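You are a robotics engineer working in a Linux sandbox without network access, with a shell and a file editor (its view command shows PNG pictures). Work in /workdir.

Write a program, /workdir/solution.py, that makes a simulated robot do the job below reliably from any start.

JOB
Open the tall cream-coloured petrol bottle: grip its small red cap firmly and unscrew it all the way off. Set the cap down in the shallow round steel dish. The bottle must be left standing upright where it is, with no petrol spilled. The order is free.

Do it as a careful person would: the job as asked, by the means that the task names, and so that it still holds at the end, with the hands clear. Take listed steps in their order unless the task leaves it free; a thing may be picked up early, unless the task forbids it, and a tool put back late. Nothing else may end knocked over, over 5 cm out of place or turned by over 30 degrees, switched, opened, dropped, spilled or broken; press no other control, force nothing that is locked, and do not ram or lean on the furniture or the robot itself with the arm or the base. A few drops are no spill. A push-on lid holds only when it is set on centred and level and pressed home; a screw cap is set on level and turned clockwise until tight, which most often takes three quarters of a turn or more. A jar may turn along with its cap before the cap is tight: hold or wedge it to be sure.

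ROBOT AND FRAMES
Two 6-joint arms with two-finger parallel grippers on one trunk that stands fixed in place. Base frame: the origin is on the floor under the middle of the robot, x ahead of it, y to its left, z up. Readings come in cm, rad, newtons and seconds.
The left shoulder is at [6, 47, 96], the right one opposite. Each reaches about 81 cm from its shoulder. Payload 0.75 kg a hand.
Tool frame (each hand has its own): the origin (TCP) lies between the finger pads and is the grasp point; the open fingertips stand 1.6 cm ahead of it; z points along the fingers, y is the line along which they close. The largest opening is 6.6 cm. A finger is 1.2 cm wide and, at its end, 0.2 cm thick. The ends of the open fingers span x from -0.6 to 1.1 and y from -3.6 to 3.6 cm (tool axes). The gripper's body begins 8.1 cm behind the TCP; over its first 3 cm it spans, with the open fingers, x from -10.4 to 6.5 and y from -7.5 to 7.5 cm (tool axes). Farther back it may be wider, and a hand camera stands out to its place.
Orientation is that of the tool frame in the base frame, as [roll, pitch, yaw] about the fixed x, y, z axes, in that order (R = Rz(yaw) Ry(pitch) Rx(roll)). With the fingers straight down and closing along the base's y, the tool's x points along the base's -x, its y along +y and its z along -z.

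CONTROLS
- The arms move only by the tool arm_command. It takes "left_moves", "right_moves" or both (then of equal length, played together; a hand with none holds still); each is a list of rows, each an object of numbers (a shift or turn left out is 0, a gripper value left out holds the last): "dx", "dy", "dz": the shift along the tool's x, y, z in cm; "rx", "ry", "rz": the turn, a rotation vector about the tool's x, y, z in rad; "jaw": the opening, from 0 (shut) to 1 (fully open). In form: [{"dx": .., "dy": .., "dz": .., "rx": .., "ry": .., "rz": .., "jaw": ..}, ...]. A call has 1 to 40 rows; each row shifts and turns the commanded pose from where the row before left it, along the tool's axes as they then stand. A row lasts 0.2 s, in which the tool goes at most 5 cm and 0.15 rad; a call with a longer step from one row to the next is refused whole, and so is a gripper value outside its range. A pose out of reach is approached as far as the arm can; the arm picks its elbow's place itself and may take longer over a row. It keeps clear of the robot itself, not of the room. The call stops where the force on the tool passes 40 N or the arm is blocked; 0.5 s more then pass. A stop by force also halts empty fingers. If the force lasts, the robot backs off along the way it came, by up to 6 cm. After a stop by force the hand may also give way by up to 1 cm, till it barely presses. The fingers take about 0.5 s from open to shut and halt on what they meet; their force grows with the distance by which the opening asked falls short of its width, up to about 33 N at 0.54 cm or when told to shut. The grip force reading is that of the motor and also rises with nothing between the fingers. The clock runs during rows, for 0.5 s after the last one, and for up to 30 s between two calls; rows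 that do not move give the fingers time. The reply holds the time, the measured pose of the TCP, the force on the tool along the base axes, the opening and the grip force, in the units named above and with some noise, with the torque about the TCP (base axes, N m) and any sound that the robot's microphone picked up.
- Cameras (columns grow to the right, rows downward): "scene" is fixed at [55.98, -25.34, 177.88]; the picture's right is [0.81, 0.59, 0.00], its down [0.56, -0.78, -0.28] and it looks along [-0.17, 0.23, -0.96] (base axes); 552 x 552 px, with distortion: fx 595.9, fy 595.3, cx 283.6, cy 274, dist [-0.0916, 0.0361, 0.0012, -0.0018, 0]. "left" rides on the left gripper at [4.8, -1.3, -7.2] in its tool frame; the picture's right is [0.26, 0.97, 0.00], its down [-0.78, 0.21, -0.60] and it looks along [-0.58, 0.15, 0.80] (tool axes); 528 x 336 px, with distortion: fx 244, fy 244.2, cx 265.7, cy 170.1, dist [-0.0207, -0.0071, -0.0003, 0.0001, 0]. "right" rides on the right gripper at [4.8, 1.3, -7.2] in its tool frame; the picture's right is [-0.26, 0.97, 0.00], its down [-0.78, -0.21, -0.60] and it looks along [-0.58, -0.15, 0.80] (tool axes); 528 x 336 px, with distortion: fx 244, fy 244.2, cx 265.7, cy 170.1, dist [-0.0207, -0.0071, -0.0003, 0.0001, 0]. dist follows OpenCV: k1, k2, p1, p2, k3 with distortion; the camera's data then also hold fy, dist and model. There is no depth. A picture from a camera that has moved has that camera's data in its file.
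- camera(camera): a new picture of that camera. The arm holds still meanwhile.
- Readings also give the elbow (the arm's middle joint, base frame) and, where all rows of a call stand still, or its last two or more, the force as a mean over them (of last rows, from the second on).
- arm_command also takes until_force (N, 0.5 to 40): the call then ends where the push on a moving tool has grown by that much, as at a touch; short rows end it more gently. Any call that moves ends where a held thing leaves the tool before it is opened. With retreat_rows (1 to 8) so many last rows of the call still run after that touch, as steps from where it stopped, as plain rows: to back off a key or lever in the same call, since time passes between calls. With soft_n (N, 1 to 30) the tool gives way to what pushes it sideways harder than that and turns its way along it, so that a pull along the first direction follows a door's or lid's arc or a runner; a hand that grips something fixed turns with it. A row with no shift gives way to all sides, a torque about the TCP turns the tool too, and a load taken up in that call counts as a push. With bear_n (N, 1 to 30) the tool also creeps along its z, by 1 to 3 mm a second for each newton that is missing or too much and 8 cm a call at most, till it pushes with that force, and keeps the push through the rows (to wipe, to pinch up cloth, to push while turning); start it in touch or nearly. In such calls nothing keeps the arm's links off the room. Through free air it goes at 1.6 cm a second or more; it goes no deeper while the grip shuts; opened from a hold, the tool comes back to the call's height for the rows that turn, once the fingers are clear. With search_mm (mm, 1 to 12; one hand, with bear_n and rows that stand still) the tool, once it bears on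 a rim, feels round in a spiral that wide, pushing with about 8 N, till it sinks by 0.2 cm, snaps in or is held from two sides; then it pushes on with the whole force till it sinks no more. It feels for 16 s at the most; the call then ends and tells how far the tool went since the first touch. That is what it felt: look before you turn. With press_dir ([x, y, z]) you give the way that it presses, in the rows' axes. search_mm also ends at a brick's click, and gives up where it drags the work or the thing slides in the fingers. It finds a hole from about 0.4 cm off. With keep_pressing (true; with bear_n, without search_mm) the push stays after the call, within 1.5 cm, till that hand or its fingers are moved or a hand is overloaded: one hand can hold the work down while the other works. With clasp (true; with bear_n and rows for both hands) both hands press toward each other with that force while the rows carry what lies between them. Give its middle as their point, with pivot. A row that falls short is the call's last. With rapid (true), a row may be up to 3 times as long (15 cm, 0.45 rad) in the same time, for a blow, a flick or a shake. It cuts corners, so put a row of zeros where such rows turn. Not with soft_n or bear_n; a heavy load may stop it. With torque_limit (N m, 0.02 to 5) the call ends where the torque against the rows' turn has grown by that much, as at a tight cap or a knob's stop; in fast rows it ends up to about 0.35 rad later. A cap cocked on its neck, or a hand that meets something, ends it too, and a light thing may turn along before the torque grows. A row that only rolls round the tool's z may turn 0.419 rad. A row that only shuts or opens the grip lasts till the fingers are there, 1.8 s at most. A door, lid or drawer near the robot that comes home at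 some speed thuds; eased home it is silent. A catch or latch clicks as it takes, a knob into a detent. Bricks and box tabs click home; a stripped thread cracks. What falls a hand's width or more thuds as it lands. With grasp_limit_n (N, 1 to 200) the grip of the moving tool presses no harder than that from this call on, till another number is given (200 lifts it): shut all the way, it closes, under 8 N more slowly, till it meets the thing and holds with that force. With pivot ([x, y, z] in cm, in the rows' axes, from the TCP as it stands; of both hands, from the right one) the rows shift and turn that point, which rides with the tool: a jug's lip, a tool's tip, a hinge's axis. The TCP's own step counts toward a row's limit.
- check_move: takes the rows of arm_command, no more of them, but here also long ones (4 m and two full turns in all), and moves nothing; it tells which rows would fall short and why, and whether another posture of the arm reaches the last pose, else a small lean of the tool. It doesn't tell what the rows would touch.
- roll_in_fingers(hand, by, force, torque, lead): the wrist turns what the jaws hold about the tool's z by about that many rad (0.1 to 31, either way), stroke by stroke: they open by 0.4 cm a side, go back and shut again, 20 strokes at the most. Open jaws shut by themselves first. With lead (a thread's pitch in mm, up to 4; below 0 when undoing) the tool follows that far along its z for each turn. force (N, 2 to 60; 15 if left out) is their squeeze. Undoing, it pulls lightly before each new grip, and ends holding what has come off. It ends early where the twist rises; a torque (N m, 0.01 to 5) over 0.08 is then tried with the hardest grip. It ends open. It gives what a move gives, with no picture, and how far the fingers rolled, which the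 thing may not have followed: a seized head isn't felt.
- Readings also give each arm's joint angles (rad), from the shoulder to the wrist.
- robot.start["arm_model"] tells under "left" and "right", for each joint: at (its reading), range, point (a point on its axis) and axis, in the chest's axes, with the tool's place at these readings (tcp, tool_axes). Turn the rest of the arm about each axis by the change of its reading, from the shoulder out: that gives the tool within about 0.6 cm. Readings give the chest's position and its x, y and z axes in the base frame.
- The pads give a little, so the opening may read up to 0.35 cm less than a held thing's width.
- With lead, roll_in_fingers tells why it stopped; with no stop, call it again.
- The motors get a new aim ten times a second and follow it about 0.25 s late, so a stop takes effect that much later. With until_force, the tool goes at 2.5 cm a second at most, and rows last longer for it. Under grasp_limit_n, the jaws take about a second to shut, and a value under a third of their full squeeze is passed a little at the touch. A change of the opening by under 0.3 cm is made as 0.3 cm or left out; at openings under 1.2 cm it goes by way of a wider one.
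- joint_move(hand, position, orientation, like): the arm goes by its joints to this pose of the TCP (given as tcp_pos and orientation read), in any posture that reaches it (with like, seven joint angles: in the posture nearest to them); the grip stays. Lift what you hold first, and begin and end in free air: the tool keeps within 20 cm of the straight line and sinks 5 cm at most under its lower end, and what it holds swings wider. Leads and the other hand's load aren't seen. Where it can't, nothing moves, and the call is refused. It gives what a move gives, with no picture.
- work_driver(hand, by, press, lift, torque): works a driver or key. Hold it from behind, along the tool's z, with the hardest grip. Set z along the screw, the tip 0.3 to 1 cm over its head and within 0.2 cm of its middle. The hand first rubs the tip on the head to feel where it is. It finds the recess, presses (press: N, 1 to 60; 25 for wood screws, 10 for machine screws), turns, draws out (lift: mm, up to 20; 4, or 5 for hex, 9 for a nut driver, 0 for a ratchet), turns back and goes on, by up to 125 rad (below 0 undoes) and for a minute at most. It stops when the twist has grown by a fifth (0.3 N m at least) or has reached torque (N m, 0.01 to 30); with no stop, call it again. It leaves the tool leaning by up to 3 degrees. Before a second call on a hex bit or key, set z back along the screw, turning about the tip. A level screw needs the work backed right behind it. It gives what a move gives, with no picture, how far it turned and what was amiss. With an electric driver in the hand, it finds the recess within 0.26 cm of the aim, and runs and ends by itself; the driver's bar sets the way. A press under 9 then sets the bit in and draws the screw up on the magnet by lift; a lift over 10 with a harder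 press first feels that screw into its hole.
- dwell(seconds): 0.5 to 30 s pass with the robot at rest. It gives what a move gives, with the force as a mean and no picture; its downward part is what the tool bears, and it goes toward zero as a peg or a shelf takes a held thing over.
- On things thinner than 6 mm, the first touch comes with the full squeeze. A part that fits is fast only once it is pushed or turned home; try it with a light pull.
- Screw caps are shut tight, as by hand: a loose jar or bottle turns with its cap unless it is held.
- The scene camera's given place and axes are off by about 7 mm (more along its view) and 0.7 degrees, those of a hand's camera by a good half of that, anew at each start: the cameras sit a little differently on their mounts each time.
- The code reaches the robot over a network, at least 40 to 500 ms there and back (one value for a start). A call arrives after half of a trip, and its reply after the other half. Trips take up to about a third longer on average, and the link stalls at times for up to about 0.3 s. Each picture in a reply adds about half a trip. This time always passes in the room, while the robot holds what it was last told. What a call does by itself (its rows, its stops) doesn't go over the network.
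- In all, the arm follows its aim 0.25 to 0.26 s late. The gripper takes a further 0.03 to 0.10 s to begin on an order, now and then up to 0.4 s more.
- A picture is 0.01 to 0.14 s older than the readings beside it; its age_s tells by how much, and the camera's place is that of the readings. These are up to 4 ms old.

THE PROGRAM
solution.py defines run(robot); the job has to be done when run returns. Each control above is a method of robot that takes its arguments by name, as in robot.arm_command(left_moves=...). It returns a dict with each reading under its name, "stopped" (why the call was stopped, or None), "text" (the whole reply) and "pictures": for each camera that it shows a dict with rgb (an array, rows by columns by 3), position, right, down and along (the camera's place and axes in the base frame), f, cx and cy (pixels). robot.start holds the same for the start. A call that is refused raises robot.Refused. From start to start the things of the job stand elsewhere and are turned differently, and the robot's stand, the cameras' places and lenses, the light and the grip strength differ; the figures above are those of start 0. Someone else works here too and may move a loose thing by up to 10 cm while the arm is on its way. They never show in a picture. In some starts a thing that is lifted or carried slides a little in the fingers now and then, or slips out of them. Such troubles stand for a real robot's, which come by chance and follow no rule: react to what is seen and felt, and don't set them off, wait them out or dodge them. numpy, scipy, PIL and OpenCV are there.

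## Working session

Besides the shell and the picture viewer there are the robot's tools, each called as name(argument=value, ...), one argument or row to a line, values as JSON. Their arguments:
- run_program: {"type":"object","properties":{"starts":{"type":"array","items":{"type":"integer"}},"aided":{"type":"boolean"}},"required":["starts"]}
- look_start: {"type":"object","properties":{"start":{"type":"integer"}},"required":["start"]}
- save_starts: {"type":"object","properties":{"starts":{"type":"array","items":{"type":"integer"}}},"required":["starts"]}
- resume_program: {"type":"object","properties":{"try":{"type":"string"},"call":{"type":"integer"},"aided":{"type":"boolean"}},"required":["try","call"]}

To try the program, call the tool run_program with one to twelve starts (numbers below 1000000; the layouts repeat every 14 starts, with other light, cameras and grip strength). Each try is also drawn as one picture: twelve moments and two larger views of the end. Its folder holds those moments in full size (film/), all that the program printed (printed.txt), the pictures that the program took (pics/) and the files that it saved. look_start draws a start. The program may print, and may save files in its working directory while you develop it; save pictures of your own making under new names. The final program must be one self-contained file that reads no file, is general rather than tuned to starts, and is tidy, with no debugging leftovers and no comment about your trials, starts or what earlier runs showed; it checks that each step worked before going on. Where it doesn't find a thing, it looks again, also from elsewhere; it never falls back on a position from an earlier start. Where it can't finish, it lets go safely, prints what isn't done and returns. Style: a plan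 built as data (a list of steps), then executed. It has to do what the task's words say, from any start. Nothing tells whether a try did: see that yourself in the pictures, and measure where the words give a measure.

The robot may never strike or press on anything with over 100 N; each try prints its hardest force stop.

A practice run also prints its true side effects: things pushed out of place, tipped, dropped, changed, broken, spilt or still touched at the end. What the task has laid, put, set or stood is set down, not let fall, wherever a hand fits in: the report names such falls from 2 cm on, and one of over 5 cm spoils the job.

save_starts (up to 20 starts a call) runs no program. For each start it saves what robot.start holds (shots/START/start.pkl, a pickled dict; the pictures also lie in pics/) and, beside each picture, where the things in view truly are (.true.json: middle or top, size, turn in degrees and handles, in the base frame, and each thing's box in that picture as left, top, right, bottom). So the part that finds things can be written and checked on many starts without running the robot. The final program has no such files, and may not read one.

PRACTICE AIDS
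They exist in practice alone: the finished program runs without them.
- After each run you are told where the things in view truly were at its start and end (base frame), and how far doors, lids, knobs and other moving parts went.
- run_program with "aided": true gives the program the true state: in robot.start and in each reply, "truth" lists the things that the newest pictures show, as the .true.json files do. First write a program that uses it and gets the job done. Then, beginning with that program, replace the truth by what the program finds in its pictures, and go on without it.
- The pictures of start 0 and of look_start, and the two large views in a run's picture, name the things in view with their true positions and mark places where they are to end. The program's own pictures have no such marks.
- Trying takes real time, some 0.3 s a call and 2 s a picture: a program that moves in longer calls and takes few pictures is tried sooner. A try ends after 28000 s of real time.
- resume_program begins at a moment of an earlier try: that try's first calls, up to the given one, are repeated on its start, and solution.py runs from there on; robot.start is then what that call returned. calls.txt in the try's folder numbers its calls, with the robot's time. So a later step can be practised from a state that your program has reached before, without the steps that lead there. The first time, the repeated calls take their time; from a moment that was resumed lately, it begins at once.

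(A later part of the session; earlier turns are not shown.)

View /workdir/dev/ends.png

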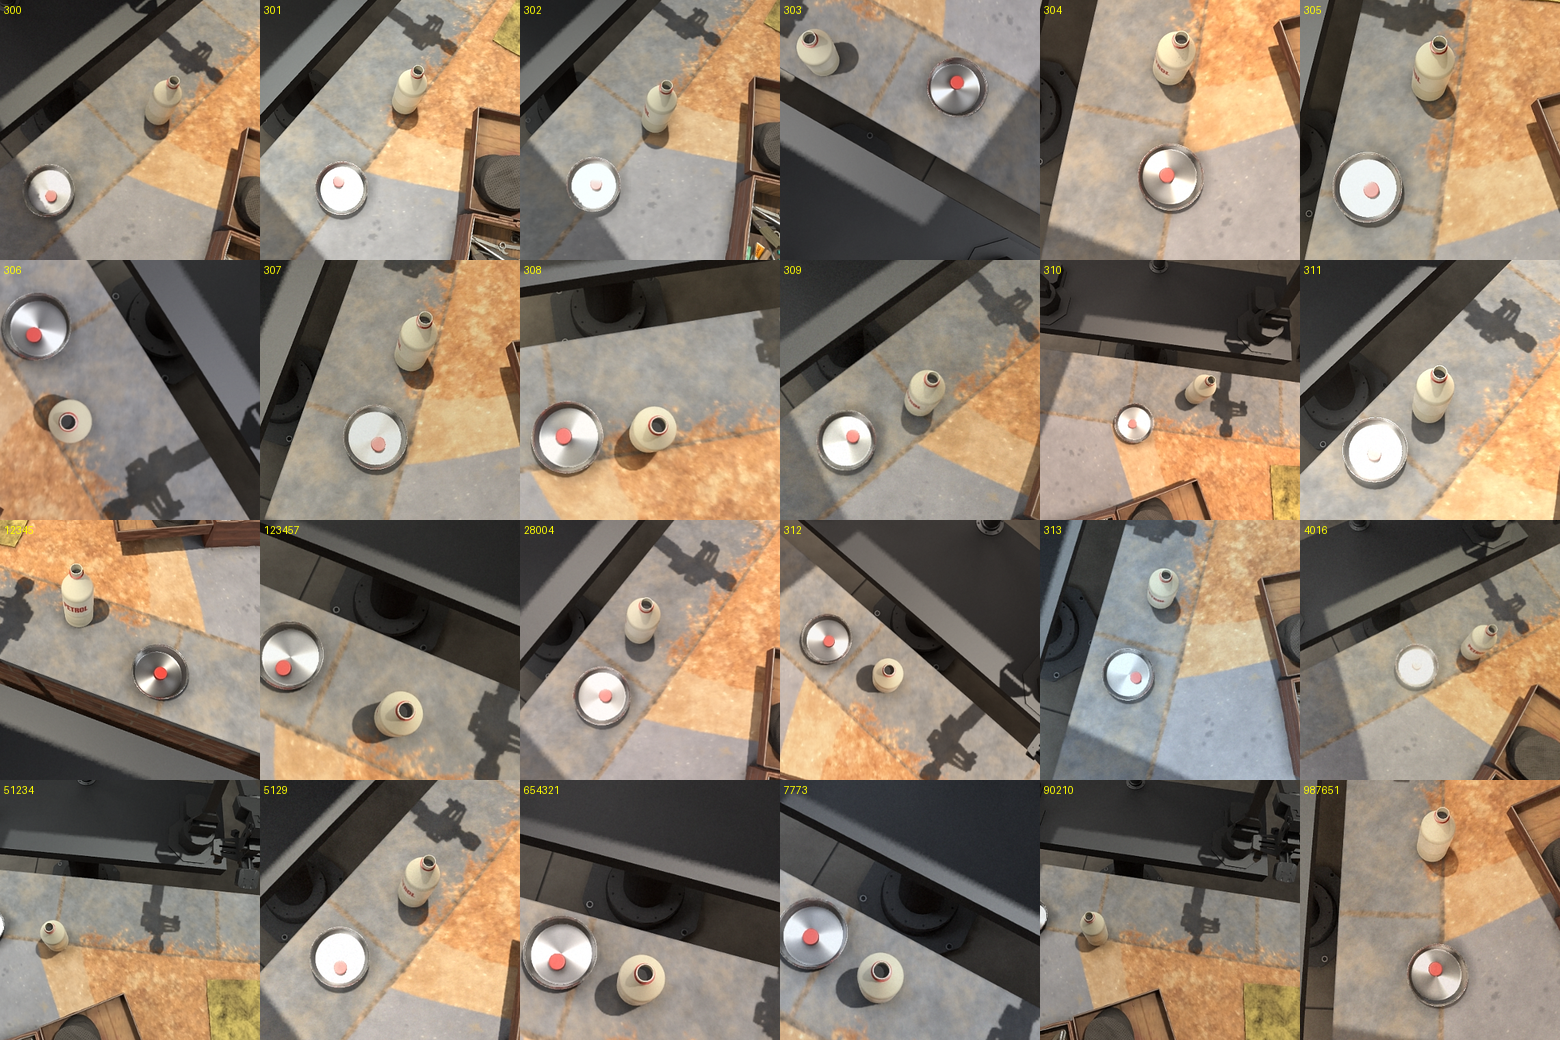

